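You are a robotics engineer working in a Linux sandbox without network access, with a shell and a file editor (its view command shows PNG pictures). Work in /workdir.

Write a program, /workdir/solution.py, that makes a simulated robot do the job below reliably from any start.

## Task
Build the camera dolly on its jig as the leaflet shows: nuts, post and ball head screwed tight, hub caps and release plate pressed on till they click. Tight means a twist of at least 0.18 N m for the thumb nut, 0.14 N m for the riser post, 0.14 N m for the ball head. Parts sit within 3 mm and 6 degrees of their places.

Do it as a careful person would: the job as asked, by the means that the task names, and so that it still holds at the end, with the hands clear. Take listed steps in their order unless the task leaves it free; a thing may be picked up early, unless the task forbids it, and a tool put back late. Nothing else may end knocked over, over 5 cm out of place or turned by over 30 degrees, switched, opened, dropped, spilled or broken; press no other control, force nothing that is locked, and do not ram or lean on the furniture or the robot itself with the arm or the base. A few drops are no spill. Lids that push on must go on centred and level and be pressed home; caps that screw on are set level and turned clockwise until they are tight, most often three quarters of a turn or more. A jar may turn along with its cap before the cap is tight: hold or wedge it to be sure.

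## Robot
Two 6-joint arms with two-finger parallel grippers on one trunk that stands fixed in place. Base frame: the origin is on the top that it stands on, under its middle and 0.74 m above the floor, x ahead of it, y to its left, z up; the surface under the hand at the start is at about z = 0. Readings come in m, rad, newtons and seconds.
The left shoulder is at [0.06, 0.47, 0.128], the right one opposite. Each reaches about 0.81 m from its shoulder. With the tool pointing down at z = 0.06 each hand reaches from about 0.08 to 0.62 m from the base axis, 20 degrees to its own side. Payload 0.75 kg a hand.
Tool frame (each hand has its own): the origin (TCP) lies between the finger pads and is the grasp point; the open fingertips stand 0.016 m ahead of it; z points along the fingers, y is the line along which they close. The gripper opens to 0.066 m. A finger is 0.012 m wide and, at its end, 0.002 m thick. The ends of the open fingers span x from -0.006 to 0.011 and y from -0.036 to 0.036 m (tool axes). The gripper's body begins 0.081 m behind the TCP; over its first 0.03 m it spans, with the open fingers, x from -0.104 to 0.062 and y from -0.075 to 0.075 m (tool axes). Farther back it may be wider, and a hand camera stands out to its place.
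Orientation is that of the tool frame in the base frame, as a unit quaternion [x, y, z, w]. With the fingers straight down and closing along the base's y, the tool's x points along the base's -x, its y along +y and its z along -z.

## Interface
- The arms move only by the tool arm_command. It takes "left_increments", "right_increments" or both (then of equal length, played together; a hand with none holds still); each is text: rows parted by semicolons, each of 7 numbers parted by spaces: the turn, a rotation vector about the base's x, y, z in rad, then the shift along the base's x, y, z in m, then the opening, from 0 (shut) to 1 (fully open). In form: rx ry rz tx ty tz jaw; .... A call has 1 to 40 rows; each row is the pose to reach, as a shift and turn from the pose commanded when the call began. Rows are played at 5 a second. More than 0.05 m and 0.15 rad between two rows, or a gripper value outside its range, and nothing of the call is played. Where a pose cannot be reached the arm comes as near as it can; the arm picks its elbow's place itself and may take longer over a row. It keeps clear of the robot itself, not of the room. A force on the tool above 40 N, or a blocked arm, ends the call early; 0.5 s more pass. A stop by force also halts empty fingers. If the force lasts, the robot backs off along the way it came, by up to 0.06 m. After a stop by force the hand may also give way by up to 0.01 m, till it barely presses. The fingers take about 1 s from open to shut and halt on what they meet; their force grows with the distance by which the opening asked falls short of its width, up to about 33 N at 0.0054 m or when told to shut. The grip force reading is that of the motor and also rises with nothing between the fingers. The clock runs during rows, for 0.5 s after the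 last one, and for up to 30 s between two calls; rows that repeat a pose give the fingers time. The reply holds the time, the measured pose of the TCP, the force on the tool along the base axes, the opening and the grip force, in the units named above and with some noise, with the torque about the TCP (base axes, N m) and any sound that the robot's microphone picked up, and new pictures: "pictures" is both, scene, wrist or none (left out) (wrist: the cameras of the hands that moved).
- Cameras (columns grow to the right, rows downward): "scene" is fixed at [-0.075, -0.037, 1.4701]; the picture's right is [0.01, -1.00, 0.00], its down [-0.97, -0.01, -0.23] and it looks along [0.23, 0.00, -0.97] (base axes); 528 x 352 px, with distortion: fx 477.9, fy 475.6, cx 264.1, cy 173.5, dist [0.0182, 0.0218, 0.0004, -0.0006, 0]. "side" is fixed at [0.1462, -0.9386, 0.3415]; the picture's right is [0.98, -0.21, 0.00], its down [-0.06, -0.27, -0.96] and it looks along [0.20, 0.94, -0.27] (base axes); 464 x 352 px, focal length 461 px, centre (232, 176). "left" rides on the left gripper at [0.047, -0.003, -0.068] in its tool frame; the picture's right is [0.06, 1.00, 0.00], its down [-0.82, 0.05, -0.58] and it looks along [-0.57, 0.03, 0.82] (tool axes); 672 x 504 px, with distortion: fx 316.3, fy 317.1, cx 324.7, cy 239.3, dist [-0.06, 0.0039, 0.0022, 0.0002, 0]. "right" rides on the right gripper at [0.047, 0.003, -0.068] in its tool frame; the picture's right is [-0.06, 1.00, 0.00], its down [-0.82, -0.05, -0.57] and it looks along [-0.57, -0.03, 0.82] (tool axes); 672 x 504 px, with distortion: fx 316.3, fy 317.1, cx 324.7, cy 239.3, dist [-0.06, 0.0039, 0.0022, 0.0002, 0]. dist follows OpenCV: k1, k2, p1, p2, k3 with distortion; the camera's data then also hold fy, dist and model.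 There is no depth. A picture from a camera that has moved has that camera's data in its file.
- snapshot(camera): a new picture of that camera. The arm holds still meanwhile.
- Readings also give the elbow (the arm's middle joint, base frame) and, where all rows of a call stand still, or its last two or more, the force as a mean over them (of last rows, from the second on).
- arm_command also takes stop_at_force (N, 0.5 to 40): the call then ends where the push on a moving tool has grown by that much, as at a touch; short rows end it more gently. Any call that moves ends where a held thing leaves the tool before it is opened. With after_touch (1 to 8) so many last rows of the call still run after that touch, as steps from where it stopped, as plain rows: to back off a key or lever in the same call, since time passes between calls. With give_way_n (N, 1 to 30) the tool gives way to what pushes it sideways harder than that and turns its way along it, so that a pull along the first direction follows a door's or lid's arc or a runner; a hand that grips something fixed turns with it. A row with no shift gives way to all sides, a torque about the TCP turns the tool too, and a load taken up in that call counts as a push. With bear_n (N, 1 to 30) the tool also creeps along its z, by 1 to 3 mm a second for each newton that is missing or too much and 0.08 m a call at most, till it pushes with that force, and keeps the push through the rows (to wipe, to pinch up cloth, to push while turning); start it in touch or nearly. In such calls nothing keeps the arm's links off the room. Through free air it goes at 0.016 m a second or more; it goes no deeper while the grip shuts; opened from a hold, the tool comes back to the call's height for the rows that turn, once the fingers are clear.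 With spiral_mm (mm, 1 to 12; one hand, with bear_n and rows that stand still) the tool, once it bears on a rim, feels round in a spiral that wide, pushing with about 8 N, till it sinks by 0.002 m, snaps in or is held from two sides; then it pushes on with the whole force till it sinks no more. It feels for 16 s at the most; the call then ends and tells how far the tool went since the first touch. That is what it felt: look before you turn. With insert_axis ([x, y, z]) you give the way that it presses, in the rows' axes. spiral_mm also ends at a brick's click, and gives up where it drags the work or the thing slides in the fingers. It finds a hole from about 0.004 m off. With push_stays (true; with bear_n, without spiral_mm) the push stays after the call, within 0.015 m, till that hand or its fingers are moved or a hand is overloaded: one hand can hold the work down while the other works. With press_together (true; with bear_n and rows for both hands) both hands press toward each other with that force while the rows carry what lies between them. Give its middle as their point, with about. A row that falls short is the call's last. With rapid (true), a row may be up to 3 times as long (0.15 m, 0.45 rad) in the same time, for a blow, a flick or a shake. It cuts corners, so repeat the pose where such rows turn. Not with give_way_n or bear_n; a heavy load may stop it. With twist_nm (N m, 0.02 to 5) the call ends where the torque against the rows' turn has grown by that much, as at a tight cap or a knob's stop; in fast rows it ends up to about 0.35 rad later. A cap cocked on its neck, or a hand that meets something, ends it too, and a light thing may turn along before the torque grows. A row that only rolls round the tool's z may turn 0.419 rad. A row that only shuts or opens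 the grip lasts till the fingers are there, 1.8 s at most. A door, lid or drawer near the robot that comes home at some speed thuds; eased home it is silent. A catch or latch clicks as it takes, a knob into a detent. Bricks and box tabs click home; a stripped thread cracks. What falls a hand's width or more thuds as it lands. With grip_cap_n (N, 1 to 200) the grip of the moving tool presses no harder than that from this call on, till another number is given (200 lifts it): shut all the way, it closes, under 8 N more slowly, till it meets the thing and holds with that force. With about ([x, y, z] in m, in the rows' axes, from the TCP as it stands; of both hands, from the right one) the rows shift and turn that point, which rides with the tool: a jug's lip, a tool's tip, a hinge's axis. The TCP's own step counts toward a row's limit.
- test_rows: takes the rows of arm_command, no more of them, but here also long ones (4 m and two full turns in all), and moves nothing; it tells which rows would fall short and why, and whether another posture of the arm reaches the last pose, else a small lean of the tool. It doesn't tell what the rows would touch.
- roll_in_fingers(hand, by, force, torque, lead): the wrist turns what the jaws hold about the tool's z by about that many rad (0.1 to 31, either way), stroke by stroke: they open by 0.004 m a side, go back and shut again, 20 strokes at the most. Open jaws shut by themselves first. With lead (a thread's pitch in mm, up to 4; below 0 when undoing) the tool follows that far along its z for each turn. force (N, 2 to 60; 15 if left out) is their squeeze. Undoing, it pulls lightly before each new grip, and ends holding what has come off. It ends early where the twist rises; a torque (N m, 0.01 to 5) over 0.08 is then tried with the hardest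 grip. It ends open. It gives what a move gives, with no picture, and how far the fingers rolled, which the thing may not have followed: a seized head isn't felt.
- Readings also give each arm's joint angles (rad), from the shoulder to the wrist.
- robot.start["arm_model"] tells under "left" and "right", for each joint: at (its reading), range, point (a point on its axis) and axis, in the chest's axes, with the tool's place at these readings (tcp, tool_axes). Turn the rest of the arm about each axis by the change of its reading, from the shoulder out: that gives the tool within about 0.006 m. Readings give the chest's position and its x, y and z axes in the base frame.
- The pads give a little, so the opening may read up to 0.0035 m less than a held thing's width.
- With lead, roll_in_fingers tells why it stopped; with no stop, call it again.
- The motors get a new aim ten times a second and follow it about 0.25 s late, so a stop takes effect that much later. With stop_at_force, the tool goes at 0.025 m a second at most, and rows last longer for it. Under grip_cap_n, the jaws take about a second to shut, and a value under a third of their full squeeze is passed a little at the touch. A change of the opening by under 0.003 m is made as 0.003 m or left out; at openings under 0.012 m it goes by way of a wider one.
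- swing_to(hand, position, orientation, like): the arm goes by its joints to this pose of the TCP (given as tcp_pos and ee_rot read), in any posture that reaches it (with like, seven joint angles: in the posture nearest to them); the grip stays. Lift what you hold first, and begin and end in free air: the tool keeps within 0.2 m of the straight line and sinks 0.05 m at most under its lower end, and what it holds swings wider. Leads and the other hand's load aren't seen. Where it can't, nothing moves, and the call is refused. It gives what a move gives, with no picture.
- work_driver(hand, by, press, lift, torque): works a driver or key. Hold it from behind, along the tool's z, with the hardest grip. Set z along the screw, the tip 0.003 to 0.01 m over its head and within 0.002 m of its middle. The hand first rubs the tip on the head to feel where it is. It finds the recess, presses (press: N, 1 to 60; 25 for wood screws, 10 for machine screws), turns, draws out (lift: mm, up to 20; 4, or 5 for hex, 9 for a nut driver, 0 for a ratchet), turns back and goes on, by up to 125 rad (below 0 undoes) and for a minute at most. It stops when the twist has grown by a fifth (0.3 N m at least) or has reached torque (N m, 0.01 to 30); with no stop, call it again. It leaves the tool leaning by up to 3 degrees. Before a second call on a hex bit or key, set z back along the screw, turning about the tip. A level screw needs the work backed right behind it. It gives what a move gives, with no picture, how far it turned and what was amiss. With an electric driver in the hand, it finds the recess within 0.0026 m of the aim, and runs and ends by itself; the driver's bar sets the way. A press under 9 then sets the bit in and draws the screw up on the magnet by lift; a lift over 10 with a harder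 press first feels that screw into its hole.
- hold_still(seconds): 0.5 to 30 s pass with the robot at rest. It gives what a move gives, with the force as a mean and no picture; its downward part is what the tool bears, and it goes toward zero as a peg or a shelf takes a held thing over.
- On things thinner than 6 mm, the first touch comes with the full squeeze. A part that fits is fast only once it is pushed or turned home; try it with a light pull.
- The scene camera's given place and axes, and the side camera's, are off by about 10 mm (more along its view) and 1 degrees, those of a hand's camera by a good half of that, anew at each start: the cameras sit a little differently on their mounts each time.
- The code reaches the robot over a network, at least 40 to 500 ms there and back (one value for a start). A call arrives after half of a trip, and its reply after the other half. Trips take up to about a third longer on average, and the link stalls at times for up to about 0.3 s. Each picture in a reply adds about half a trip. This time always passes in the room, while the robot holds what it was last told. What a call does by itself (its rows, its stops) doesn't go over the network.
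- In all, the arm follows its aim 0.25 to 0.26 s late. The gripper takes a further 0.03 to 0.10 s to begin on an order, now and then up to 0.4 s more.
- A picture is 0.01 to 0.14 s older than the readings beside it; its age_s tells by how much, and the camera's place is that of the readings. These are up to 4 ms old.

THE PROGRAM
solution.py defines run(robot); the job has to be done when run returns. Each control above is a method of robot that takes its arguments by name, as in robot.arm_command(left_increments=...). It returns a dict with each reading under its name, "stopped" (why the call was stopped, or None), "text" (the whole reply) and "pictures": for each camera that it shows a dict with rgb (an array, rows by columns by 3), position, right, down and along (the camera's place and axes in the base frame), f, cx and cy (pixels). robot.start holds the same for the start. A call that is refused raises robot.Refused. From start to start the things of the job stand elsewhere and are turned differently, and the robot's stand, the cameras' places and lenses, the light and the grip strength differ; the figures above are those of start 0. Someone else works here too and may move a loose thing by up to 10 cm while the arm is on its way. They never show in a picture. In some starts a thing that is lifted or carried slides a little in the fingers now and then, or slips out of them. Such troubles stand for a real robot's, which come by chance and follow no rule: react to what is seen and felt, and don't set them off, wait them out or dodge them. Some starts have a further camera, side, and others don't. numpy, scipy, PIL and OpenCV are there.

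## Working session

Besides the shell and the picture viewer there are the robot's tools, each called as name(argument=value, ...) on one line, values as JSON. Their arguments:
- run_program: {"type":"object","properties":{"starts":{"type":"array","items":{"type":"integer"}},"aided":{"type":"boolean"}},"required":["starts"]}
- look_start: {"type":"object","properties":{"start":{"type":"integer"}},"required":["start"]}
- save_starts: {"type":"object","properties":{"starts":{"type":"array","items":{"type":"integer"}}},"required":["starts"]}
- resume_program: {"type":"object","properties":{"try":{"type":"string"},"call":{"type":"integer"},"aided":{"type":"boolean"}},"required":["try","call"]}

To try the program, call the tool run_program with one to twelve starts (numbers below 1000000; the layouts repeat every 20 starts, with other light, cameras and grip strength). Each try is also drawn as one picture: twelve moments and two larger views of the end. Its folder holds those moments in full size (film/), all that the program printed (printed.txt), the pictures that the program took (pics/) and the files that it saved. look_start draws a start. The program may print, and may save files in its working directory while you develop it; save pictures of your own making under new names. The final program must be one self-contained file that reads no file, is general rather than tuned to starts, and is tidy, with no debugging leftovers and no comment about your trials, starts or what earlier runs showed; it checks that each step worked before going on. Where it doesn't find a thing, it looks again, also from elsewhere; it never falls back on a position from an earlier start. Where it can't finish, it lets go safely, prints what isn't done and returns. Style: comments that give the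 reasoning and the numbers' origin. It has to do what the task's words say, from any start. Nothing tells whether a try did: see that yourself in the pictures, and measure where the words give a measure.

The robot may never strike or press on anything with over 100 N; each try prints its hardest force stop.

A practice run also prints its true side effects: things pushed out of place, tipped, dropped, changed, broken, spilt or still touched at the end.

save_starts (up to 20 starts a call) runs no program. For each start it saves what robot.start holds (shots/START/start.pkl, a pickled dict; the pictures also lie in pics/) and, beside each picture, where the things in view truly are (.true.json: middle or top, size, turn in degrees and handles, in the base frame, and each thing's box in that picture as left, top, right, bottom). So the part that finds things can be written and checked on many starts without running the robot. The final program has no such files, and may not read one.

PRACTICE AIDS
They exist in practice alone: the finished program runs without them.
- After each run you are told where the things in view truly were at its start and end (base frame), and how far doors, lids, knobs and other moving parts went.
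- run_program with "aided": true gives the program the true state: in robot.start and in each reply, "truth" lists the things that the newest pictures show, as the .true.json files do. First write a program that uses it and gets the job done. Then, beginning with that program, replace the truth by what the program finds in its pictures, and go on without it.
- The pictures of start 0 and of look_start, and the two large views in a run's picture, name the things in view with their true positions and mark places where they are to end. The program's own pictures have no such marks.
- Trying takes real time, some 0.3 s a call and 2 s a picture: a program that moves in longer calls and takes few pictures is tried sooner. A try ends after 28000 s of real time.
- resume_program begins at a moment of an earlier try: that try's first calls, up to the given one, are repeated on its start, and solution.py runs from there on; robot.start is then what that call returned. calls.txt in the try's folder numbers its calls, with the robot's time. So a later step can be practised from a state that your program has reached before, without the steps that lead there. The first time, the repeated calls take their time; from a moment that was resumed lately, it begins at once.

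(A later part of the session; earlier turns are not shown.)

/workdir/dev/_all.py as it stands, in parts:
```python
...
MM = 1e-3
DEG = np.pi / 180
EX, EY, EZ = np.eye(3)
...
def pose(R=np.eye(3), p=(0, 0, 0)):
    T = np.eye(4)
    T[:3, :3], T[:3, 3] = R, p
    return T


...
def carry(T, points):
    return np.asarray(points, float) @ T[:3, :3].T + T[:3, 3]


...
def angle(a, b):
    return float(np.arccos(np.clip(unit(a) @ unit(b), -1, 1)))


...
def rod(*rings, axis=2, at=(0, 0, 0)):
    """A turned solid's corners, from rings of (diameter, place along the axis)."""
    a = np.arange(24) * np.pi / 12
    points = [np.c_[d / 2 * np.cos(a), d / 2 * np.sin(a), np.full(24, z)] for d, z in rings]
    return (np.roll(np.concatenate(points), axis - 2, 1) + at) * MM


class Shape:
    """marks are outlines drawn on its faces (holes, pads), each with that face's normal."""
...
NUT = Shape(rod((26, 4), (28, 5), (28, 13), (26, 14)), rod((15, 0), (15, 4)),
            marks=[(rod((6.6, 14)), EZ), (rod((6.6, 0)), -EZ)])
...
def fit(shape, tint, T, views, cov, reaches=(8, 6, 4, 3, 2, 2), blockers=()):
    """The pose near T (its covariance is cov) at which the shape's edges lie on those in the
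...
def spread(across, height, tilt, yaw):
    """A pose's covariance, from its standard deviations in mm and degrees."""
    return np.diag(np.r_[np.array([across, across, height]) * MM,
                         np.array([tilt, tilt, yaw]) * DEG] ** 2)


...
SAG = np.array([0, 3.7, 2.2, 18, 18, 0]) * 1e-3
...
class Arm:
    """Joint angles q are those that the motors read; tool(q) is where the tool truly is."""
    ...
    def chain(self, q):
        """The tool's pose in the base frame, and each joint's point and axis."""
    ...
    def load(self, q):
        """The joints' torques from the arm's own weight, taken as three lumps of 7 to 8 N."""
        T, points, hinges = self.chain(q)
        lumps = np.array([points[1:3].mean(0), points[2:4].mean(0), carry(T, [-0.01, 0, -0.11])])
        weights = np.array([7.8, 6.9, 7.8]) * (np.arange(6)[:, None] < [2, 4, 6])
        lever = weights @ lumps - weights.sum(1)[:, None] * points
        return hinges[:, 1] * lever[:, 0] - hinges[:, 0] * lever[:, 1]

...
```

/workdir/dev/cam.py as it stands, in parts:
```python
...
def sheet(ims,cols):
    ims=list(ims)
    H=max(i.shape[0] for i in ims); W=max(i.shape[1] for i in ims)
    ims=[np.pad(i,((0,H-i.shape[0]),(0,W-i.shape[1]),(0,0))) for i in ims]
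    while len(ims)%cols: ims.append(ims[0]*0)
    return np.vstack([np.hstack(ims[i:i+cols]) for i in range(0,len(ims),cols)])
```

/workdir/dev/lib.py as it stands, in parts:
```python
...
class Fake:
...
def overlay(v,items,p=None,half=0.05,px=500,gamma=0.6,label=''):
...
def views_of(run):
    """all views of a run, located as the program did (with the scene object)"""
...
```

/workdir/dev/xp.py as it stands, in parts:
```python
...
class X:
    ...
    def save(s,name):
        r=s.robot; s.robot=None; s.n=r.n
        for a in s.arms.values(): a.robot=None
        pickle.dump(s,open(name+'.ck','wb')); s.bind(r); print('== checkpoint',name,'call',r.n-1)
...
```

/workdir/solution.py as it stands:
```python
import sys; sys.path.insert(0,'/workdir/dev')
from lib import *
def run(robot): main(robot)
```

```bash
cd /workdir; cat dev/rec.py dev/os.sh dev/rt.py dev/p1.py dev/cam.py | head -130; ls shots | tr '\n' ' '; ls runs | tr '\n' ' '
```

```text
import pickle, time, copy
class Rec:
    """Wraps the robot and logs every call."""
    def __init__(s,robot):
        s.r=robot; s.start=robot.start; s.Refused=robot.Refused; s.f=open('log.pkl','wb'); s.n=0
        s.put('start',{},robot.start,0)
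    def put(s,name,kw,o,dt):
        pickle.dump((s.n,name,kw,o,dt,time.time()),s.f); s.f.flush(); s.n+=1; s.t=o.get('t',0)
    def note(s,**kw):
        pickle.dump((s.n,'note',kw,None,0,time.time()),s.f); s.f.flush()
    def __getattr__(s,name):
        def call(**kw):
            t=time.time(); o=getattr(s.r,name)(**kw); s.put(name,kw,o,time.time()-t); return o
        return call
def load(path):
    out=[]
    with open(path,'rb') as f:
        while True:
            try: out.append(pickle.load(f))
            except (EOFError,pickle.UnpicklingError): return out
#!/bin/bash
# sheet of the overlays of a run
cd /workdir/dev && python - "$@" <<'PY'
import sys,glob,cv2
from cam import save,sheet
fs=sorted(glob.glob('/workdir/runs/%s*/o*.*g'%sys.argv[1])); a=int(sys.argv[2]) if len(sys.argv)>2 else 0; b=int(sys.argv[3]) if len(sys.argv)>3 else 99
print(len(fs)); save('a',sheet([cv2.imread(f)[...,::-1] for f in fs[a:b]],min(5,len(fs[a:b]))))
PY
from lib import *
import sys
log=[l for l in load(glob.glob('/workdir/runs/'+sys.argv[1]+'*/log.pkl')[0]) if l[3] is not None]
a,b=(int(x) for x in sys.argv[2:4])
for p,l in zip(log,log[1:]):
    n,name,kw,o,dt,tm=l
    if a<=n<b:
        rows=max([len(v.split(';')) for k,v in kw.items() if 'increments' in k]+[0])
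        print('%d:%dr%s %.1f/%.1f'%(n,rows,'P' if o.get('pictures') else '',o['t']-p[3]['t'],dt),end=' | ')
print('\ntotal',log[-1][3]['t'],log[-1][5]-log[0][5])
from lib import *
import sys,json,os
def survey(run,count=14):
    log=load(run+'/log.pkl'); s=Scene(Fake(log[0][3])); views=[]
    for n,name,kw,o,dt,tm in log:
        if o is None or len(views)>=count: continue
        for a in s.arms: a.take(o)
        for a in s.arms:
            if a.fresh is not None: views.append(s.picture(a))
    for v in views[2:]:
        if not v.on_grid: v.arm.locate(v,True)
    return s,views
def truth(n):
    T={}
    for f in glob.glob(f'/workdir/shots/{n%20}/pics/*.true.json'):
        J=json.load(open(f)); J=J['things'] if isinstance(J,dict) else J
        for t in J: T[(t['name'],tuple(t['centre']))]=t
    org=[np.array(k[1])*[1,1,0] for k in T if 'deck' in k[0]][0]
    return [dict(t,centre=np.array(t['centre'])-org) for t in T.values()]
if __name__=='__main__':
  ims=[]
  for run in sys.argv[1:]:
    n=int(run.split('start')[1]); s,views=survey('../runs/'+run); t0=time.process_time(); s.find_leaflet(views); tr=truth(n); s.track_deck(views[2:]); s.spot_in_cradles(views[2:]); print(len(s.parts),gap(s.deck.T,np.eye(4))*1e3,end=' ')
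    print('start',n,'leaflet',s.leaflet[:2,3]*1e3,'%.0f'%(rotvec(s.leaflet[:3,:3])[2]/DEG),'offgrid',[i for i,v in enumerate(views) if not v.on_grid])
    for kind in (NUTS,PLATES,AXLES,POSTS,HEADS):
        found=s.spot(kind,views[2:]); line=[]
        for sc,p in sorted(found,key=lambda f:-f[0]):
            t=min([t for t in tr if kind.name in t['name']],key=lambda t:norm(t['centre']-p.middle)); e=(p.middle-t['centre'])*1e3
            if p in s.parts:
                tilt=angle(p.T[:3,2],EZ)/DEG
                line.append('%.2f(%.0f,%.0f,%.0f|%.0f/%d)'%(sc,*e,tilt,t['tilt']) if kind not in (WHEELS,CAPS) else '%.2f(%.1f%s)'%(sc,norm(e),'' if kind is WHEELS or p.T[1,2]*p.T[1,3]>0 else ' FLIP'))
                if kind not in (WHEELS,CAPS):
                    v=min((v for v in views[2:] if in_sight(v,p.middle[None])[0]),key=lambda v:norm(v.T[:3,3]-p.middle)); ims.append(overlay(v,[(p.shape,p.T)],p.middle,p.shape.radius*1.25,180,label=n))
            elif norm(e)>15 and sc>0.3: line.append('x%.2f[%.0f,%.0f]'%(sc,*p.middle[:2]*1e3))
        print('  ',kind.name[-4:],'' if len(s.loose(kind))==COUNTS[kind] else 'MISSING',*line[:4],end='')
    print('   cpu %.0f'%(time.process_time()-t0))
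  save('a',sheet(ims,7))
import numpy as np, cv2
from kin import *
class View:
    def __init__(s,p):
        s.rgb=p['rgb']; s.K=np.array([[p['f'],0,p['cx']],[0,p.get('fy',p['f']),p['cy']],[0,0,1.]]); s.dist=np.array(p.get('dist',[0]*5),float)
        R=np.array([p['right'],p['down'],p['along']]).T; u,_,vt=np.linalg.svd(R)
        s.T0=pose(u@vt,p['position']); s.T=s.T0.copy()
    def pix(s,Pc):
        x=Pc[...,0]/Pc[...,2]; y=Pc[...,1]/Pc[...,2]; r2=x*x+y*y; k1,k2,p1,p2,k3=s.dist
        g=1+r2*(k1+r2*(k2+r2*k3))
        return np.stack([s.K[0,0]*(x*g+2*p1*x*y+p2*(r2+2*x*x))+s.K[0,2], s.K[1,1]*(y*g+p1*(r2+2*y*y)+2*p2*x*y)+s.K[1,2]],-1)
    def project(s,P,T=None):
        T=s.T if T is None else T
        return s.pix((np.asarray(P,float)-T[:3,3])@T[:3,:3])
    def rays(s,uv):
        xy=cv2.undistortPointsIter(np.asarray(uv,np.float64).reshape(-1,1,2),s.K,s.dist,None,None,(3,20,1e-8)).reshape(-1,2)
        return np.c_[xy,np.ones(len(xy))]
    def on_plane(s,uv,z,T=None):
        T=s.T if T is None else T
        d=s.rays(uv)@T[:3,:3].T
        return T[:3,3]+d*((z-T[2,3])/d[:,2])[:,None]
    def rectify(s,x0,x1,y0,y1,z,res=0.0005):
        X,Y=np.meshgrid(np.arange(x1,x0,-res),np.arange(y1,y0,-res),indexing='ij')
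        P=np.stack([X,Y,X*0+z],-1); Pc=(P-s.T[:3,3])@s.T[:3,:3]
        uv=s.pix(Pc).astype(np.float32); uv[(Pc[...,2]<0.01)|(np.hypot(Pc[...,0],Pc[...,1])>1.7*Pc[...,2])]=-10
        return cv2.remap(s.rgb,uv[...,0],uv[...,1],cv2.INTER_LINEAR)
def save(name,im): cv2.imwrite('/workdir/v/'+name+'.png',np.ascontiguousarray(im[...,::-1]) if im.ndim==3 else im)
def sheet(ims,cols):
    ims=list(ims)
    H=max(i.shape[0] for i in ims); W=max(i.shape[1] for i in ims)
    ims=[np.pad(i,((0,H-i.shape[0]),(0,W-i.shape[1]),(0,0))) for i in ims]
    while len(ims)%cols: ims.append(ims[0]*0)
    return np.vstack([np.hstack(ims[i:i+cols]) for i in range(0,len(ims),cols)])
0 1 10 11 12 13 14 15 16 17 18 19 2 3 4 5 6 7 8 9 002_start2 003_start0 004_start0 004_start2 004_start5 005_start0 006_start0 007_start0 008_start0 009_start0 010_start0 011_start0 012_start0 012_start1 012_start10 012_start14 012_start15 012_start17 012_start2 012_start3 013_start0 014_start0 015_start0 015_start18 015_start6 
```

```bash
cd /workdir/dev; cat n1.py n2.py; cat > n3.py <<'E'
from lib import *
import pickle
D=[]
for run in ('015_start6','015_start0','015_start18'):
    s,V=views_of(run)
    for n,v in V.items():
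        v.arm=None
    D.append((run,V))
    print(run,list(V))
pickle.dump(D,open('/workdir/v/v015.pkl','wb'))
E
python n3.py; grep -h "track thumb\|spot thumb" ../runs/015_start0/trace.txt | head -12;  grep -h "track thumb\|spot thumb" ../runs/015_start18/trace.txt | head -12
```

```text
from lib import *
log=load('../runs/015_start6/log.pkl'); print('real',log[-1][5]-log[0][5],'in calls',sum(l[4] for l in log))
s,V=views_of('015_start6'); pickle.dump(0,open('/tmp/x','wb'))
P={46:[31,366,18],52:None,96:[68,-1,65],176:[68,-1,65],118:[68,-1,65],104:None}
ims=[]
for n,p in P.items():
    v=V[n]; p=carry(v.tool,[0,0,12*MM]) if p is None else np.array(p)*MM
    ims.append(overlay(v,[],p,0.02,500,gamma=0.7,label=n))
save('a',sheet(ims,3))
from lib import *
s,V=views_of('015_start0')
ims=[overlay(V[n],[(DECK,np.eye(4))],label=n) for n in (41,50,24,69)]
save('a',sheet(ims,2))
015_start6 ['left', 'right', 5, 6, 7, 8, 9, 10, 11, 12, 13, 14, 15, 16, 18, 23, 31, 33, 38, 44, 46, 47, 52, 96, 97, 104, 113, 116, 117, 118, 151, 152, 175, 176, 190, 191, 215]
015_start0 ['left', 'right', 5, 6, 7, 8, 9, 10, 11, 12, 13, 14, 15, 16, 17, 24, 34, 36, 41, 50, 57, 59, 63, 64, 69, 77, 78, 83, 134, 135, 156, 157, 179, 180, 194, 195, 212, 213, 227]
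015_start18 ['left', 'right', 4, 5, 6, 7, 8, 9, 10, 11, 12, 13, 14, 15, 17, 22, 28, 35, 37, 42, 50, 52, 58, 80, 81, 83, 84, 85, 86, 167, 168, 190, 191, 207, 208, 231, 232, 257]
[16 66] spot thumb nut 0.85 [ -24.01 -408.17   12.16] [ 0.72 -0.18  0.68] 2
[16 66] spot thumb nut 0.77 [-126.99  230.83   17.99] [-0.00  0.00  1.00] 1
[16 66] spot thumb nut 0.54 [-44.99 478.59  13.87] [-0.98 -0.04 -0.20] 0
[16 66] spot thumb nut 0.52 [ -1.95 479.03  13.63] [-0.97 -0.11  0.23] 0
[16 66] spot thumb nut 0.51 [ -4.10 482.79   5.92] [ 1.00  0.02 -0.00] 0
[16 66] spot thumb nut 0.50 [-45.91 482.54   6.54] [-0.99 -0.02  0.10] 0
[16 66] spot thumb nut 0.48 [-44.68 479.30  13.91] [-0.99 -0.01  0.12] 0
[78 226]   track thumb nut 0.75 0.75 [ -0.16   0.24   1.18 -41.56  -9.14  14.25] tilt 2.4
[83 236]   track thumb nut 0.80 0.80 [ -0.21   0.00   0.30 -31.16   8.57 -17.83] tilt 1.8
[134 329]   track thumb nut 0.78 0.78 [ 0.05 -2.67  3.80 36.31  8.24  4.56] tilt 2.0
[135 335]   track thumb nut 0.74 0.74 [ -0.29   1.05   0.27 -14.76 -51.96 -10.31] tilt 2.7
[156 359]   track thumb nut 0.76 0.76 [ -0.08   0.99   3.65  79.90  21.16 -11.03] tilt 4.5
[15 67] spot thumb nut 0.79 [ 34.99 330.19  18.05] [0.00 0.00 1.00] 2
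[15 67] spot thumb nut 0.78 [ -12.05 -357.40   18.03] [-0.00 -0.00  1.00] 1
[15 67] spot thumb nut 0.53 [-44.97 478.64  13.83] [ 0.98 -0.04 -0.20] 0
[15 67] spot thumb nut 0.53 [ -3.91 478.58  13.95] [ 1.00 -0.03 -0.00] 0
[15 67] spot thumb nut 0.53 [ -3.94 478.65  13.91] [ 1.00 -0.09 -0.00] 0
[15 67] spot thumb nut 0.52 [ -2.57 480.17   9.83] [0.97 0.10 0.22] 0
[15 67] spot thumb nut 0.51 [-46.06 483.17   5.18] [-0.99  0.03  0.12] 0
[15 67] spot thumb nut 0.47 [-44.62 479.30  13.69] [0.99 0.09 0.14] 0
[52 176]   track thumb nut 0.72 0.72 [  0.05   0.43   1.24  29.20 -60.52   4.69] tilt 3.8
[58 192]   track thumb nut 0.72 0.72 [  0.94   0.14   0.82  18.93 -61.25  -4.21] tilt 6.7
[81 244] spot thumb nut 0.58 [65.67  7.68 61.38] [0.69 0.09 0.71] 1
[83 257]   track thumb nut 0.57 0.63 [   1.72   -7.44    6.18 -274.38  -18.36   69.59] tilt 29.2
```

```bash
cd /workdir/dev; cat > n4.py <<'E'
from lib import *
D=dict(pickle.load(open('/workdir/v/v015.pkl','rb')))
V=D['015_start6']; V0=D['015_start0']; V18=D['015_start18']
items=[(V[46],[31.0,366.6,11]),(V[47],[31.0,366.6,11]),(V[96],[67.7,-1,57.5]),(V[176],[67.7,-1,57.5]),(V0[78],[-127,230.8,11]),(V18[52],[35,330.2,11])]
ims=[]
for v,p in items:
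    T=pose(p=np.array(p)*MM)
    ims.append(overlay(v,[(NUT,T)],carry(T,NUT.middle),0.019,520,gamma=0.7))
save('a',sheet(ims,3))
E
python n4.py
```

```text
(no output)
```

View /workdir/v/a.png

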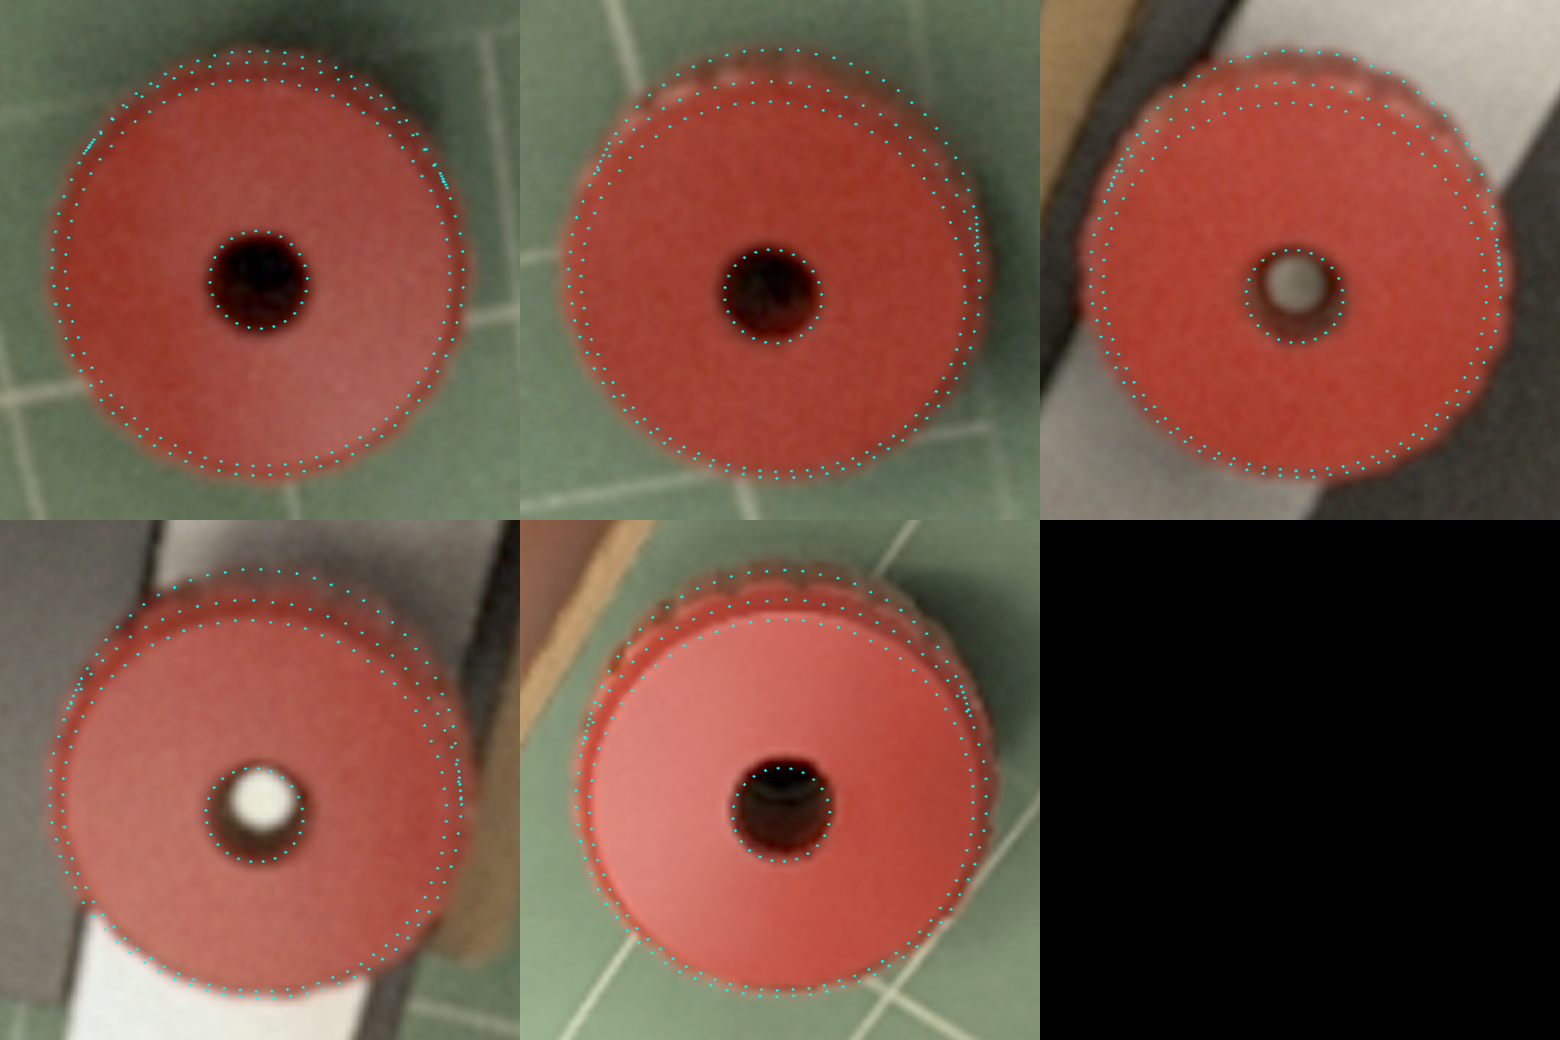

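```bash
cd /workdir/dev; cat > n5.py <<'E'
from lib import *
D=dict(pickle.load(open('/workdir/v/v015.pkl','rb')))
V=D['015_start6']; V0=D['015_start0']; V18=D['015_start18']
items=[(V[46],[31.0,366.6,11]),(V[47],[31.0,366.6,11]),(V0[78],[-127,230.8,11]),(V18[52],[35,330.2,11])]+[(V[n],[67.7,-1,57.5]) for n in (96,97,151,152,175,176)]+[(V0[n],[67.7,0,57.5]) for n in (134,135,156,157)]
for d,c,ch,h in [(28,1,1,6.6),(28.5,1,1,7),(28.8,1,1,7),(28.5,1.5,1.3,7),(28.8,1.5,1.3,7),(29,1.5,1.3,7),(28.8,1.8,1.3,7),(28.8,1.5,1.5,7.3)]:
    sh=Shape(rod((d-2*c, 4), (d, 4+ch), (d, 14-ch), (d-2*c, 14)), rod((15, 0), (15, 4)),marks=[(rod((h, 14)), EZ), (rod((h, 0)), -EZ)])
    out=[]
    for v,p in items:
        T0=pose(p=np.array(p)*MM)
        Tf,ef,_=fit(sh,red,T0,[v],spread(2,0.05,0.1,1))
        T,e,l=fit(sh,red,Tf,[v],spread(3,4,5,1))
        out.append([(carry(T,sh.middle)-carry(Tf,sh.middle))[2]*1e3,angle(T[:3,2],EZ)/DEG,ef,e])
    out=np.array(out); print(d,c,ch,h,'dz',out[:,0].round(1),'tilt %.1f flat %.3f free %.3f'%tuple(out[:,1:].mean(0)))
E
python n5.py
```

```text
28 1 1 6.6 dz [3.70 2.50 2.10 0.00 3.90 3.50 3.50 4.40 3.80 3.30 4.70 3.80 4.00 4.00] tilt 3.2 flat 0.465 free 0.597
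28.5 1 1 7 dz [1.50 0.80 0.30 0.00 1.90 1.40 1.30 2.10 1.70 1.10 2.70 1.60 2.10 1.80] tilt 3.2 flat 0.570 free 0.600
28.8 1 1 7 dz [ 0.40 -0.50 -0.90  0.00  0.70  0.10  0.10  0.80  0.60 -0.10  1.80  0.40  1.20  0.60] tilt 3.3 flat 0.589 free 0.596
28.5 1.5 1.3 7 dz [1.50 1.40 1.60 0.00 2.50 1.90 2.20 2.70 2.30 2.20 2.40 2.10 2.10 2.50] tilt 3.4 flat 0.512 free 0.554
28.8 1.5 1.3 7 dz [0.30 0.10 0.40 0.00 1.30 0.80 0.90 1.60 1.10 0.90 1.30 0.90 1.40 1.30] tilt 3.3 flat 0.553 free 0.557
29 1.5 1.3 7 dz [-0.40 -0.80 -0.30  0.00  0.70  0.10  0.10  0.80  0.50  0.30  0.80  0.00  0.50  0.70] tilt 3.5 flat 0.560 free 0.557
28.8 1.8 1.3 7 dz [ 0.20 -0.00  0.40  0.00  1.10  0.20  0.60  1.10  1.00  1.00  0.80  0.30  0.30  0.70] tilt 3.7 flat 0.518 free 0.531
28.8 1.5 1.5 7.3 dz [0.30 0.30 0.60 0.00 1.50 0.80 1.10 1.50 1.50 0.90 1.50 0.90 1.20 1.30] tilt 3.5 flat 0.551 free 0.554
```

```bash
cd /workdir; grep -v "view" runs/015_start0/trace.txt | cut -c1-190 | sed -n 10,92p
```

```text
[16 66] spot axle 0.81 [34.86 64.07 18.91] [0.00 0.00 1.00] 2
[16 66] spot axle 0.72 [ 117.87 -225.02   19.02] [0.00 0.00 1.00] 1
[16 66] spot riser post 0.71 [124.21 363.76  23.97] [-0.99  0.16  0.04] 1
[16 66] spot riser post 0.45 [ 237.54 -239.01   12.40] [-1.00 -0.00 -0.00] 0
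[16 66] spot ball head 0.61 [ 178.71 -387.31   22.55] [0.05 0.98 0.19] 1
[16 66] == checkpoint c00 call 16
[16 66] plan axle 0 0.7 right pick 0.2 slack 5.0 tilt 15 [ 117.87 -225.02   19.02] None
[17 94]   track axle 0.84 0.84 [ 0.24  0.11 -0.15 -2.51  0.12 -0.90] tilt 0.1
[19 97]    arrive [1.70 1.65 1.85]
[20 98]    arrive [1.19 1.66 1.94]
[21 100]    arrive [0.51 0.84 0.45]
[22 101]   grabbed w 21.1 of 22.0 [ 1.36  1.50  0.61  1.77 -1.93  2.79] [-0.40 -1.00  0.00]
[24 106]   track axle 0.69 0.69 [ -0.11  -0.61  -1.35 -13.87  -3.72  -0.82] tilt 1.0
[24 106]    grip [ 0.67  0.21  1.21  3.66 13.90 -0.39]
[24 106]   deck 0.63 160 [-0.23  0.24  0.02  0.32  0.84 -1.85]
[25 108]    arrive [-0.72  0.21 -4.18]
[26 110]    arrive [-0.85  1.39 -3.15]
[27 112]    arrive [-0.14  0.54 -1.70]
[28 114]    arrive [ 0.01 -0.68 -1.24]
[29 115]   lined [ 0.71 32.78  5.78] [1.60 2.50 3.40]
[30 118]   pushed [ 1.58  2.38 19.90] [ 2.00  2.30 13.70]
[31 122]   stirred [ 0.60  0.45 21.82] [-3.60 -4.00 -3.50]
[32 123]   pushed [ 1.19 -0.29 28.41] [ 2.80  4.10 10.80]
[34 126]   deck 0.62 407 [ 0.26  0.34  0.03  0.32  2.04 -7.95]
[34 126]   track axle 0.80 0.80 [  0.12  -0.79  -0.08 -25.57  10.80  -2.99] tilt 0.1
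[34 126] mounted axle [ 0.60 -0.30  0.18] False
[34 126] == checkpoint c01 call 34
[34 126] plan axle 0 1.9 left pick 0.9 slack 5.0 tilt 15 [34.86 64.07 18.91] None
[36 136]   track axle 0.77 0.77 [ 0.07  0.24  0.04  4.72 -0.02 -2.39] tilt 0.1
[38 139]    arrive [-0.70  0.44 -0.41]
[39 140]   grabbed w 21.1 of 22.0 [-0.19 -0.41 -0.02  0.05  1.32  3.65] [ 1.70 -0.70  0.60]
[41 146]   track axle 0.71 0.71 [ 0.11  0.11  0.18  3.94  5.91 -1.12] tilt 0.6
[41 146]    grip [-0.05  0.27 -0.28  6.03  3.90 -0.43]
[41 146]   deck 0.27 382 [ -0.28   1.17   0.04   0.27   2.08 -20.00]
[42 148]    arrive [-0.91 -0.37  0.83]
[43 149]    arrive [ 0.06 -2.14 -0.11]
[44 151]    arrive [-0.72  0.90  0.12]
[45 152]    arrive [0.09 0.85 0.32]
[46 154]   lined [ 1.26 30.54  2.40] [ 1.00 -0.10  4.60]
[47 157]   pushed [ 3.39 13.06 28.87] [-1.90  9.10 29.40]
[48 161]   stirred [ 3.62 13.57 38.46] [1.20 0.30 7.70]
[50 164]   track axle 0.54 0.67 [  -0.37   -4.06    5.78 -175.42    7.92  -10.63] tilt 10.1
[50 164]    grip [  -0.88    0.37   -0.82   13.53 -171.66    7.92]
[50 164]   deck 0.45 414 [ -0.57   1.20   0.06   0.38   2.19 -13.24]
[51 167]    arrive [-0.18 -0.66 -0.85]
[52 169]    arrive [-0.99 -0.62 -1.80]
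[53 170]    arrive [-0.89 -0.31 -1.01]
[54 172]    arrive [-0.18  0.66  0.13]
[54 172]   lined [ 0.71 30.63  2.62] [ 0.60 -1.20  2.70]
[55 175]   pushed [ 3.65  7.00 19.36] [ 1.00 -2.50 11.00]
[56 179]   stirred [ 7.10  4.59 25.64] [ 2.60 -5.00  4.90]
[57 180]   track axle 0.39 0.39 [ -1.76   0.19   1.04  -7.02   2.43 -48.41] tilt 0.7
[57 180] TROUBLE the axle in the fingers cannot be made out
[59 186]   track axle 0.33 0.52 [   1.75    2.14   14.12 -418.40  -26.31   48.82] tilt 33.7
[59 186]    grip [   5.25    0.21   -2.82  -31.57 -590.04  -25.02]
[61 191]   down [-1.45 -0.90  0.50  4.05  3.46 -0.71] [ 1.50 -5.00 13.50]
[63 195]   track axle 0.76 0.76 [ -2.55   0.37  -0.70   4.74   5.55 -23.85] tilt 0.4
[63 195] plan axle 0 0.1 left pick 0.1 slack 5.0 tilt 0 [102.49 115.33  18.30] None
[64 197]   track axle 0.89 0.89 [ 0.04  0.19  0.57 -5.48 -4.33  0.01] tilt 0.1
[66 200]    arrive [-0.31 -0.34 -0.93]
[67 201]   grabbed w 21.1 of 22.0 [-0.76 -0.14 -2.14  2.48  3.21 -2.36] [-1.30  2.00  0.50]
[69 207]   track axle 0.76 0.76 [ 0.23 -0.29  1.46 -9.18  3.62  1.51] tilt 0.6
[69 207]    grip [-0.08  0.30 -1.49  3.49 -9.24 -1.46]
[69 207]   deck 0.62 277 [ 0.16  1.27  0.08  0.45  2.05 -4.46]
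[70 209]    arrive [-0.86  0.89 -1.39]
[71 210]    arrive [-0.80 -1.01 -1.79]
[72 212]    arrive [-0.14  0.54 -1.54]
[73 213]    arrive [0.71 0.24 0.15]
[74 215]   lined [ 0.50 30.17  2.72] [ 1.10 -1.00  1.60]
[75 218]   pushed [ 0.44 -0.54  1.41] [ 1.20 -2.80  7.80]
[77 221]   deck 0.76 469 [-0.30  1.26  0.13  0.26  2.05 -0.50]
[77 221]   track axle 0.79 0.79 [ -0.37  -0.04  -0.44 -14.57   9.89  -3.22] tilt 1.1
[77 221] mounted axle [ 0.24 -1.04  1.07] False
[77 221] == checkpoint c02 call 77
[77 221] plan thumb nut 0 0.6 left pick 0.0 slack 5.0 tilt 0 [-126.99  230.83   17.99] None
[78 226]    twin 46.6 28.1
[78 226]   track thumb nut 0.75 0.75 [ -0.16   0.24   1.18 -41.56  -9.14  14.25] tilt 2.4
[80 228]    arrive [-0.27  0.51 -0.52]
[81 230]   grabbed w 26.4 of 28.0 [-0.61  0.51 -0.70 -1.80  1.36 -1.43] [ 0.20 -1.20  0.00]
[83 236]   track thumb nut 0.80 0.80 [ -0.21   0.00   0.30 -31.16   8.57 -17.83] tilt 1.8
[83 236]    grip [-0.62  0.03 -0.29 -8.54 31.13 17.90]
[83 236]   deck 0.73 416 [-0.36  1.34  0.18  0.25  2.76 -0.37]
[84 238]    arrive [-0.69 -1.57  0.23]
```

```bash
cd /workdir; grep -l "spiral_mm\|roll_in_fingers\|bear_n" runs/*/solution.py dev/*.py 2>/dev/null; grep -h "spiral_mm\|roll_in_fingers\|bear_n" runs/*/solution.py dev/*.py | cut -c1-200 | sort -u | head -20; for r in runs/00[5-9]* runs/01[01]*; do echo $r $(wc -l < $r/calls.txt) $(grep -c "spiral" $r/calls.txt) $(grep -c "roll_in" $r/calls.txt); done
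```

```text
runs/007_start0/solution.py
runs/008_start0/solution.py
dev/k1.py
                if o['stopped'] or any(k in kw for k in ('bear_n','give_way_n')): C[h]=None
    L.take(robot.roll_in_fingers(hand='left',by=12,force=15,torque=0.25,lead=1.0)); x.say(L,'rolled',W,True); L.resync(); v=L.view(False); x.truth(L,'nut',P[:3,3]); x.shot(v,[],P[:3,3],'rolled')
    r=R.play([R.aim],bear_n=8,spiral_mm=4,insert_axis=x.base_dir(R,-EZ),pictures='wrist'); x.say(R,'spiral',W,True); x.truth(R,'axle',P[:3,3])
runs/005_start0 50 0 0
runs/006_start0 52 0 0
runs/007_start0 28 0 0
runs/008_start0 89 0 1
runs/009_start0 135 0 0
runs/010_start0 138 0 0
runs/011_start0 160 0 0
```

```bash
cd /workdir; grep -v "view" runs/015_start18/trace.txt | cut -c1-190 | sed -n 14,100p
```

```text
[15 67] spot axle 0.71 [ 113.86 -202.99   18.96] [-0.00 -0.00  1.00] 1
[15 67] spot axle 0.42 [-251.31 -520.55    1.34] [ 0.04  0.97 -0.25] 0
[15 67] spot riser post 0.73 [-67.63 296.76  23.33] [ 0.98 -0.17 -0.00] 1
[15 67] spot riser post 0.55 [ 128.12 -296.12   24.30] [-0.99 -0.14  0.05] 0
[15 67] spot riser post 0.51 [-262.01 -515.10   12.96] [ 0.97 -0.00  0.24] 0
[15 67] spot riser post 0.50 [ 128.52 -302.86   23.50] [-0.98  0.10 -0.15] 0
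[15 67] spot ball head 0.62 [ 116.84 -287.17   31.39] [-0.01 -0.99  0.11] 1
[15 67] == checkpoint c00 call 15
[15 67] plan axle 0 0.6 right pick 0.2 slack 5.0 tilt 15 [ 113.86 -202.99   18.96] None
[17 98]   track axle 0.82 0.82 [ 0.49  0.31 -0.63  2.60 -3.47 -4.26] tilt 0.2
[19 101]    arrive [-0.25 -0.31 -1.20]
[20 103]   grabbed w 21.1 of 22.0 [ 0.47  0.30 -1.17  0.54 -3.15  5.26] [2.80 2.00 0.20]
[22 108]   track axle 0.77 0.77 [-0.38 -0.15  1.14 -1.13  0.99  0.58] tilt 0.2
[22 108]    grip [-0.17  0.36 -1.13 -1.11  1.13 -0.31]
[22 108]   deck 0.48 422 [-0.12  0.05  0.09  1.52  1.02  2.14]
[23 109]    arrive [ 0.04  0.45 -0.47]
[23 109]   lined [ 0.45 30.03  3.67] [4.60 5.20 1.10]
[24 112]   pushed [ 1.89  2.73 13.47] [ 2.60  2.50 14.30]
[25 116]   stirred [ 2.78  2.74 20.79] [-2.40 -1.20 -1.80]
[26 117]   pushed [ 2.87  2.56 23.79] [-1.20 -2.40 13.00]
[28 120]   track axle 0.78 0.78 [  0.04  -0.20   0.12 -12.73  -3.13  -4.93] tilt 0.6
[28 120]    grip [-0.27  0.38 -1.22  3.24 13.85  3.59]
[28 120]   deck 0.63 405 [ 0.07  0.45  0.04 -0.03  1.03 11.60]
[29 122]    arrive [-0.54  0.34 -1.70]
[30 123]    arrive [-1.55  0.20 -2.76]
[31 125]    arrive [ 0.26  1.01 -1.34]
[32 127]    arrive [-0.47 -0.21  0.42]
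[32 127]   lined [ 0.55 30.93  3.90] [3.30 1.70 1.90]
[33 130]   pushed [0.50 0.09 0.59] [1.70 1.20 9.10]
[35 133]   deck 0.73 563 [-0.11  0.42 -0.02 -1.32  0.92 14.38]
[35 133]   track axle 0.83 0.83 [ 0.04 -0.12 -0.12 -1.10  6.36  0.48] tilt 0.4
[35 133] mounted axle [0.56 0.02 0.35] False
[35 133] == checkpoint c01 call 35
[35 133] plan axle 0 0.4 left pick 0.1 slack 5.0 tilt 0 [141.01 218.20  18.92] None
[37 145]   track axle 0.86 0.86 [ 0.05  0.13 -0.00  0.15  0.71 -3.93] tilt 0.0
[39 148]    arrive [-0.27  0.31 -0.78]
[40 149]   grabbed w 21.1 of 22.0 [-0.37  0.62 -1.29 -2.00 -0.66  2.42] [ 7.40 -3.50  3.30]
[42 155]   track axle 0.77 0.77 [ 0.22 -0.45  0.35  0.26  6.62 -2.17] tilt 0.4
[42 155]    grip [-0.47  0.35 -0.35  6.63  0.36  2.14]
[42 155]   deck 0.65 370 [ 0.55  0.25 -0.01 -1.18  0.62 15.01]
[43 156]    arrive [ 0.53 -0.40  1.14]
[44 158]    arrive [-1.38  0.01 -2.03]
[45 159]    arrive [-0.17 -0.25 -3.00]
[46 161]    arrive [-0.08  0.90 -0.59]
[47 163]   lined [ 0.36 28.95  4.12] [ 1.40 -2.80  1.50]
[48 165]   pushed [ 0.40 -0.12  3.36] [ 2.50 -5.40 11.30]
[50 169]   deck 0.69 451 [ 0.55  0.28 -0.03 -0.93  0.36 15.50]
[50 169]   track axle 0.81 0.81 [ 0.05 -0.56 -0.87 -1.05 19.74  1.89] tilt 1.3
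[50 169] mounted axle [ 0.82 -0.96  1.28] False
[50 169] == checkpoint c02 call 50
[50 169] plan thumb nut 0 3.3 right pick 0.0 slack 5.0 tilt 0 [ -12.05 -357.40   18.03] None
[52 176]    twin 38.3 22.5
[52 176]   track thumb nut 0.72 0.72 [  0.05   0.43   1.24  29.20 -60.52   4.69] tilt 3.8
[54 179]    arrive [-0.35  0.28 -1.04]
[55 180]   grabbed w 26.2 of 28.0 [ 0.02  0.74 -1.19  0.44  1.69 -2.90] [-2.30 -0.90 -0.10]
[58 192]   track thumb nut 0.72 0.72 [  0.94   0.14   0.82  18.93 -61.25  -4.21] tilt 6.7
[58 192]    grip [-0.30  0.12 -0.74  1.12 64.18  2.47]
[58 192]   deck 0.59 282 [ 0.34  0.23 -0.01 -1.03  0.45 13.91]
[59 193]    arrive [ 0.78 -0.44  0.51]
[60 195]    arrive [ 1.16 -1.26  1.30]
[61 197]    arrive [0.20 0.01 0.05]
[61 197]   lined [ 0.18 14.54 65.36] [ 9.10 11.20  1.30]
[62 198]   pushed [ 0.59  7.57 66.78] [ 9.20 11.20  2.60]
[64 203]   stroke -2.54 to 2.94 twist 0.03 out 6.7 None [ 9.00  9.10 -0.40]
[67 209]    regrip friction 0.02 [-0.19  0.04  0.84  5.02 -0.13  4.77] [-7.10 -9.10 -2.20]
[68 211]    w 27.5 [-0.76 -0.07  3.92] [ 0.50  1.40 -1.60]
[69 215]   stroke -2.96 to 2.94 twist 0.05 out 5.8 None [-6.00 -6.40 -5.60]
[72 222]    regrip friction 0.01 [-0.04 -0.79 -4.05 -4.68  4.14  2.17] [2.00 2.40 2.80]
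[73 223]    w 27.5 [-0.32 -1.48 -6.37] [ 0.60  0.00 -1.40]
[74 227]   stroke -2.95 to 2.94 twist 0.04 out 4.8 None [7.20 8.80 4.10]
[77 233]    regrip friction -0.03 [ 0.55  0.23  4.42  5.98 -3.15  0.29] [ 2.20  1.70 -2.60]
[78 235]    w 21.8 [ 1.07  1.03 15.91] [-4.90 -4.70 -1.00]
[78 235] TROUBLE the thumb nut came off its stud
[81 244] spot thumb nut 0.58 [65.67  7.68 61.38] [0.69 0.09 0.71] 1
[81 244] plan thumb nut 0 5.4 right pick 2.1 slack 5.0 tilt 44 [65.67  7.68 61.38] None
[83 257]    twin 15.1 10.6
[83 257]   track thumb nut 0.57 0.63 [   1.72   -7.44    6.18 -274.38  -18.36   69.59] tilt 29.2
[83 257] plan thumb nut 0 4.3 right pick 1.0 slack 5.0 tilt 29 [67.56  1.86 68.68] None
[84 260]    twin 60.5 48.8
[84 260]   track thumb nut 0.85 0.85 [   1.23   -2.73    0.64 -243.27 -104.20    5.75] tilt 14.1
[84 260] plan thumb nut 0 3.9 right pick 0.7 slack 5.0 tilt 14 [68.12  0.71 70.00] None
[85 266]    twin 49.2 18.6
[85 266]   track thumb nut 0.78 0.78 [   1.36   -3.21   -0.46 -177.48  -95.50    5.74] tilt 2.6
[85 266] plan thumb nut 0 4.7 right pick 1.4 slack 5.0 tilt 3 [68.83 -1.27 69.74] None
[86 269]    twin 50.5 32.3
[86 269]   track thumb nut 0.79 0.79 [ -0.64   0.32   0.77  -4.18 -48.15  21.16] tilt 3.1
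[88 272]    arrive [ 0.66 -0.18 -0.10]
```

```bash
cd /workdir/dev; cat k2.py; cat > k4.py <<'E'
from lib import *
import sys
run,a,b=sys.argv[1],int(sys.argv[2]),int(sys.argv[3])
log=load(glob.glob('/workdir/runs/'+run+'*/log.pkl')[0]); arms={h:Arm(Fake(log[0][3]),h) for h in ('left','right')}
A=arms['left']; print(A.upper,A.fore,A.hand,A.crook,A.shoulder,A.limits.T)
last=None
for n,name,kw,o,dt,tm in log:
    if o is not None: last=(n,name,kw,o)
    if name=='note' and a<=n-1<=b:
        arm=arms[kw['arm']]; q,aim=kw['q'],kw['aim']; L=arm.load(q)
        k=last[2]; rows=k[kw['arm']+'_increments'].split(';')
        print(n-1,len(rows),'jaw',rows[-1].split()[-1][:4],'q',(q[:5]*1e3).round(0).astype(int),'lag',((aim+SAG*L-q)*1e3).round(0).astype(int),'tcp',arm.chain(q)[0][:3,3]*1e3,'F',np.array(last[3][kw['arm']+'_contact_force']).round(0).astype(int))
E
python k4.py 015_start18 58 80
```

```text
from lib import *
import sys
np.set_printoptions(precision=1)
run=sys.argv[1]; a,b=int(sys.argv[2]),int(sys.argv[3])
log=load(glob.glob('/workdir/runs/'+run+'*/log.pkl')[0]); A={h:Arm(Fake(log[0][3]),h) for h in ('left','right')}; last={}
for n,name,kw,o,dt,tm in log:
    if o is not None: O=o; K=kw; continue
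    if 'aim' not in kw: continue
    h=kw['arm']; arm=A[h]; q,aim=kw['q'],kw['aim']; T,P,H=arm.chain(q); J=np.r_[np.cross(H,T[:3,3]-P).T,H.T]
    tau=-J.T@np.r_[O[h+'_contact_force'],O[h+'_moment']]
    if h in last and a<=n-1<b:
        rows=len(K[h+'_increments'].split(';'))
        print(n-1,h[0],'%2dr'%rows,'dq',np.clip((q-last[h][0])*1e3,-99,99),'e',(aim-q+SAG*arm.load(q))*1e3,'tau',np.array2string(tau,precision=2),'L',arm.load(q)[1:5])
    last[h]=q,aim
0.30590169989720556 0.29999841666248844 0.19971564785965068 0.19605652145819555 [0.06 0.47 0.13] [[-3.05 -1.82  0.03 -3.05 -1.83 -3.05]
 [ 3.05  1.22  3.11  3.05  2.20  3.05]]
58 4 jaw 0.00 q [ 884  913  531  -28 1646] lag [  2  39 -41   2  25  -5] tcp [433.12 -23.89 102.79] F [ -9 -11  -3]
59 4 jaw 0.00 q [ 868  973  451    9 1702] lag [ -3  36 -31   4  19   1] tcp [434.11 -25.16  91.82] F [ -8 -10  -2]
60 5 jaw 0.00 q [ 867  975  445    7 1709] lag [ -2 -16  -3   0   3  -1] tcp [434.49 -25.94  92.62] F [10 12  1]
61 5 jaw 0.00 q [ 869 1001  398   10 1737] lag [ -3 -38  40  -1 -22   0] tcp [433.62 -24.59  91.37] F [ 9 11  1]
62 4 jaw 0.00 q [ 869  985  451    9 1698] lag [  1 -31  35   2 -21   0] tcp [433.98 -24.53  84.39] F [ 9 11  3]
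63 1 jaw 0.00 q [ 869  980  462    9 1688] lag [  1 -26  24   2 -12   0] tcp [433.98 -24.14  84.18] F [11 12  2]
64 14 jaw 0.00 q [ 869  962  496    9 1670] lag [  1  -8 -10   3   6  13] tcp [433.41 -25.00  84.89] F [9 9 0]
65 4 jaw 0.60 q [ 869  962  498    9 1668] lag [ 0  0 -2  0  2 -6] tcp [433.37 -25.04  84.19] F [7 9 1]
66 15 jaw 0.60 q [ 869  961  492    9 1672] lag [ 0  1  4 -1 -2 -2] tcp [433.61 -24.79  86.48] F [6 7 2]
67 2 jaw 0.60 q [ 880 1021  379  -21 1743] lag [  5  39 -36  -6  20  -1] tcp [433.86 -23.73  85.30] F [-7 -9 -2]
68 4 jaw 0.00 q [ 881 1025  359  -21 1759] lag [ -1  -4  19   0 -15   0] tcp [433.28 -23.82  88.39] F [ 0  1 -2]
69 15 jaw 0.00 q [ 881 1019  379  -21 1745] lag [ 0  2 -1  0 -2  7] tcp [433.40 -23.80  86.01] F [-6 -6 -6]
70 4 jaw 0.60 q [ 881 1020  377  -21 1745] lag [ 0  0  2  0  0 -1] tcp [433.60 -23.69  86.42] F [-4 -5 -1]
71 15 jaw 0.60 q [ 881 1026  323  -23 1776] lag [  0  -7  57   2 -31 -11] tcp [434.74 -22.86  98.62] F [-7 -7 -2]
72 3 jaw 0.60 q [ 880 1030  380  -24 1743] lag [ 1 27 -5 -1  4 -3] tcp [434.02 -24.55  79.50] F [2 2 3]
73 4 jaw 0.00 q [ 880 1031  387  -24 1741] lag [ 0  0 -7  0  2  0] tcp [433.74 -25.25  77.18] F [ 1  0 -1]
74 15 jaw 0.00 q [ 881 1037  373  -26 1747] lag [ 0 -7  7  2 -4  6] tcp [434.09 -24.80  77.48] F [7 9 4]
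75 4 jaw 0.60 q [ 880 1040  352  -24 1755] lag [ 1 -2 21 -2 -8 -4] tcp [435.05 -23.75  82.29] F [-5 -6 -3]
76 15 jaw 0.60 q [ 881 1036  380  -28 1743] lag [  0   1  -6   1   4 -13] tcp [434.34 -25.08  76.27] F [5 6 0]
77 2 jaw 0.60 q [ 880 1028  358  -23 1754] lag [  2 -25   4   2  -4  -5] tcp [434.59 -23.52  87.01] F [ 2  2 -3]
78 4 jaw 0.00 q [ 880 1028  321  -23 1775] lag [  0   1  37   0 -21   2] tcp [435.09 -22.69  98.49] F [-5 -5 -1]
79 4 jaw 0.00 q [ 880 1030  293  -23 1789] lag [  0  -2  28   0 -13   0] tcp [435.67 -22.01 105.59] F [-4 -4  0]
80 10 jaw 1.00 q [ 927  525  967 -161 1330] lag [  3 -22  13  -1  -6   5] tcp [423.10 -38.18 194.10] F [ 7 10  3]
```

```bash
cd /workdir; cut -c1-400 runs/007_start0/printed.txt | tail -22; echo ....; grep -i -A6 "rolled" runs/008_start0/printed.txt | cut -c1-400 | head -20
```

```text
   fit axle [ 0.31  0.38 -0.83  7.28 -5.51  1.99] score 0.88 n 187 True
   settle ['0.7', '1.8', '2.5', '1.6'] [ 0.33 -0.70 -1.45 -4.68  0.25 -0.96]
gripped t=57 [-0.01 -0.92 -2.09 -6.29  2.50 -0.93] F [-1.90 -0.50  3.80] M [ 0.16 -0.19  0.01] w 21.1 g 33  right joints allow a turn about the tool's z of: [3.316, -2.793]
   fit axle held [  0.76  -0.33   0.27  -3.69 -14.71   0.95] score 0.80 n 197 True
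   held [ 1.91 -0.14 18.66]
lifted t=58  F [-0.80  0.00 -5.10] M [ 0.09 -0.09 -0.02] w 21.1 g 33  
   settle ['2.1', '1.0', '1.6', '1.1'] [-0.55 -0.97  0.13 -6.64 -1.24  0.50]
   fit axle over [-0.15  0.04  0.15 -1.77  8.14  0.03] score 0.76 n 197 True
== checkpoint over call 27
spiral t=86 [ -1.32   2.00 -29.41  34.51 -29.35  -5.62] F [ 2.40  0.60 15.50] M [-0.39  0.16 -0.05] w 21.1 g 33  right joints allow a turn about the tool's z of: [3.316, -2.618] | the right tool went since the first touch: [-0.0011, 0.0015, 0.0003]
   truth axle [-69.00   2.00  51.00] yaw -90.0 tilt 1
   fit axle in [ 0.04 -0.09  0.21 -6.03 -6.13  1.86] score 0.70 n 194 True
== checkpoint in call 28
....
rolled t=211 [    0.63    -1.99    -1.35    41.08   -47.05 -2692.83] F [ 1.40 -4.80  0.70] M [0.17 0.04 0.01] w 41.8 g 0  fingers rolled: 8.046 | strokes: 8
   truth nut [-68.00  -1.00  70.00] yaw 23.0 tilt 0
```

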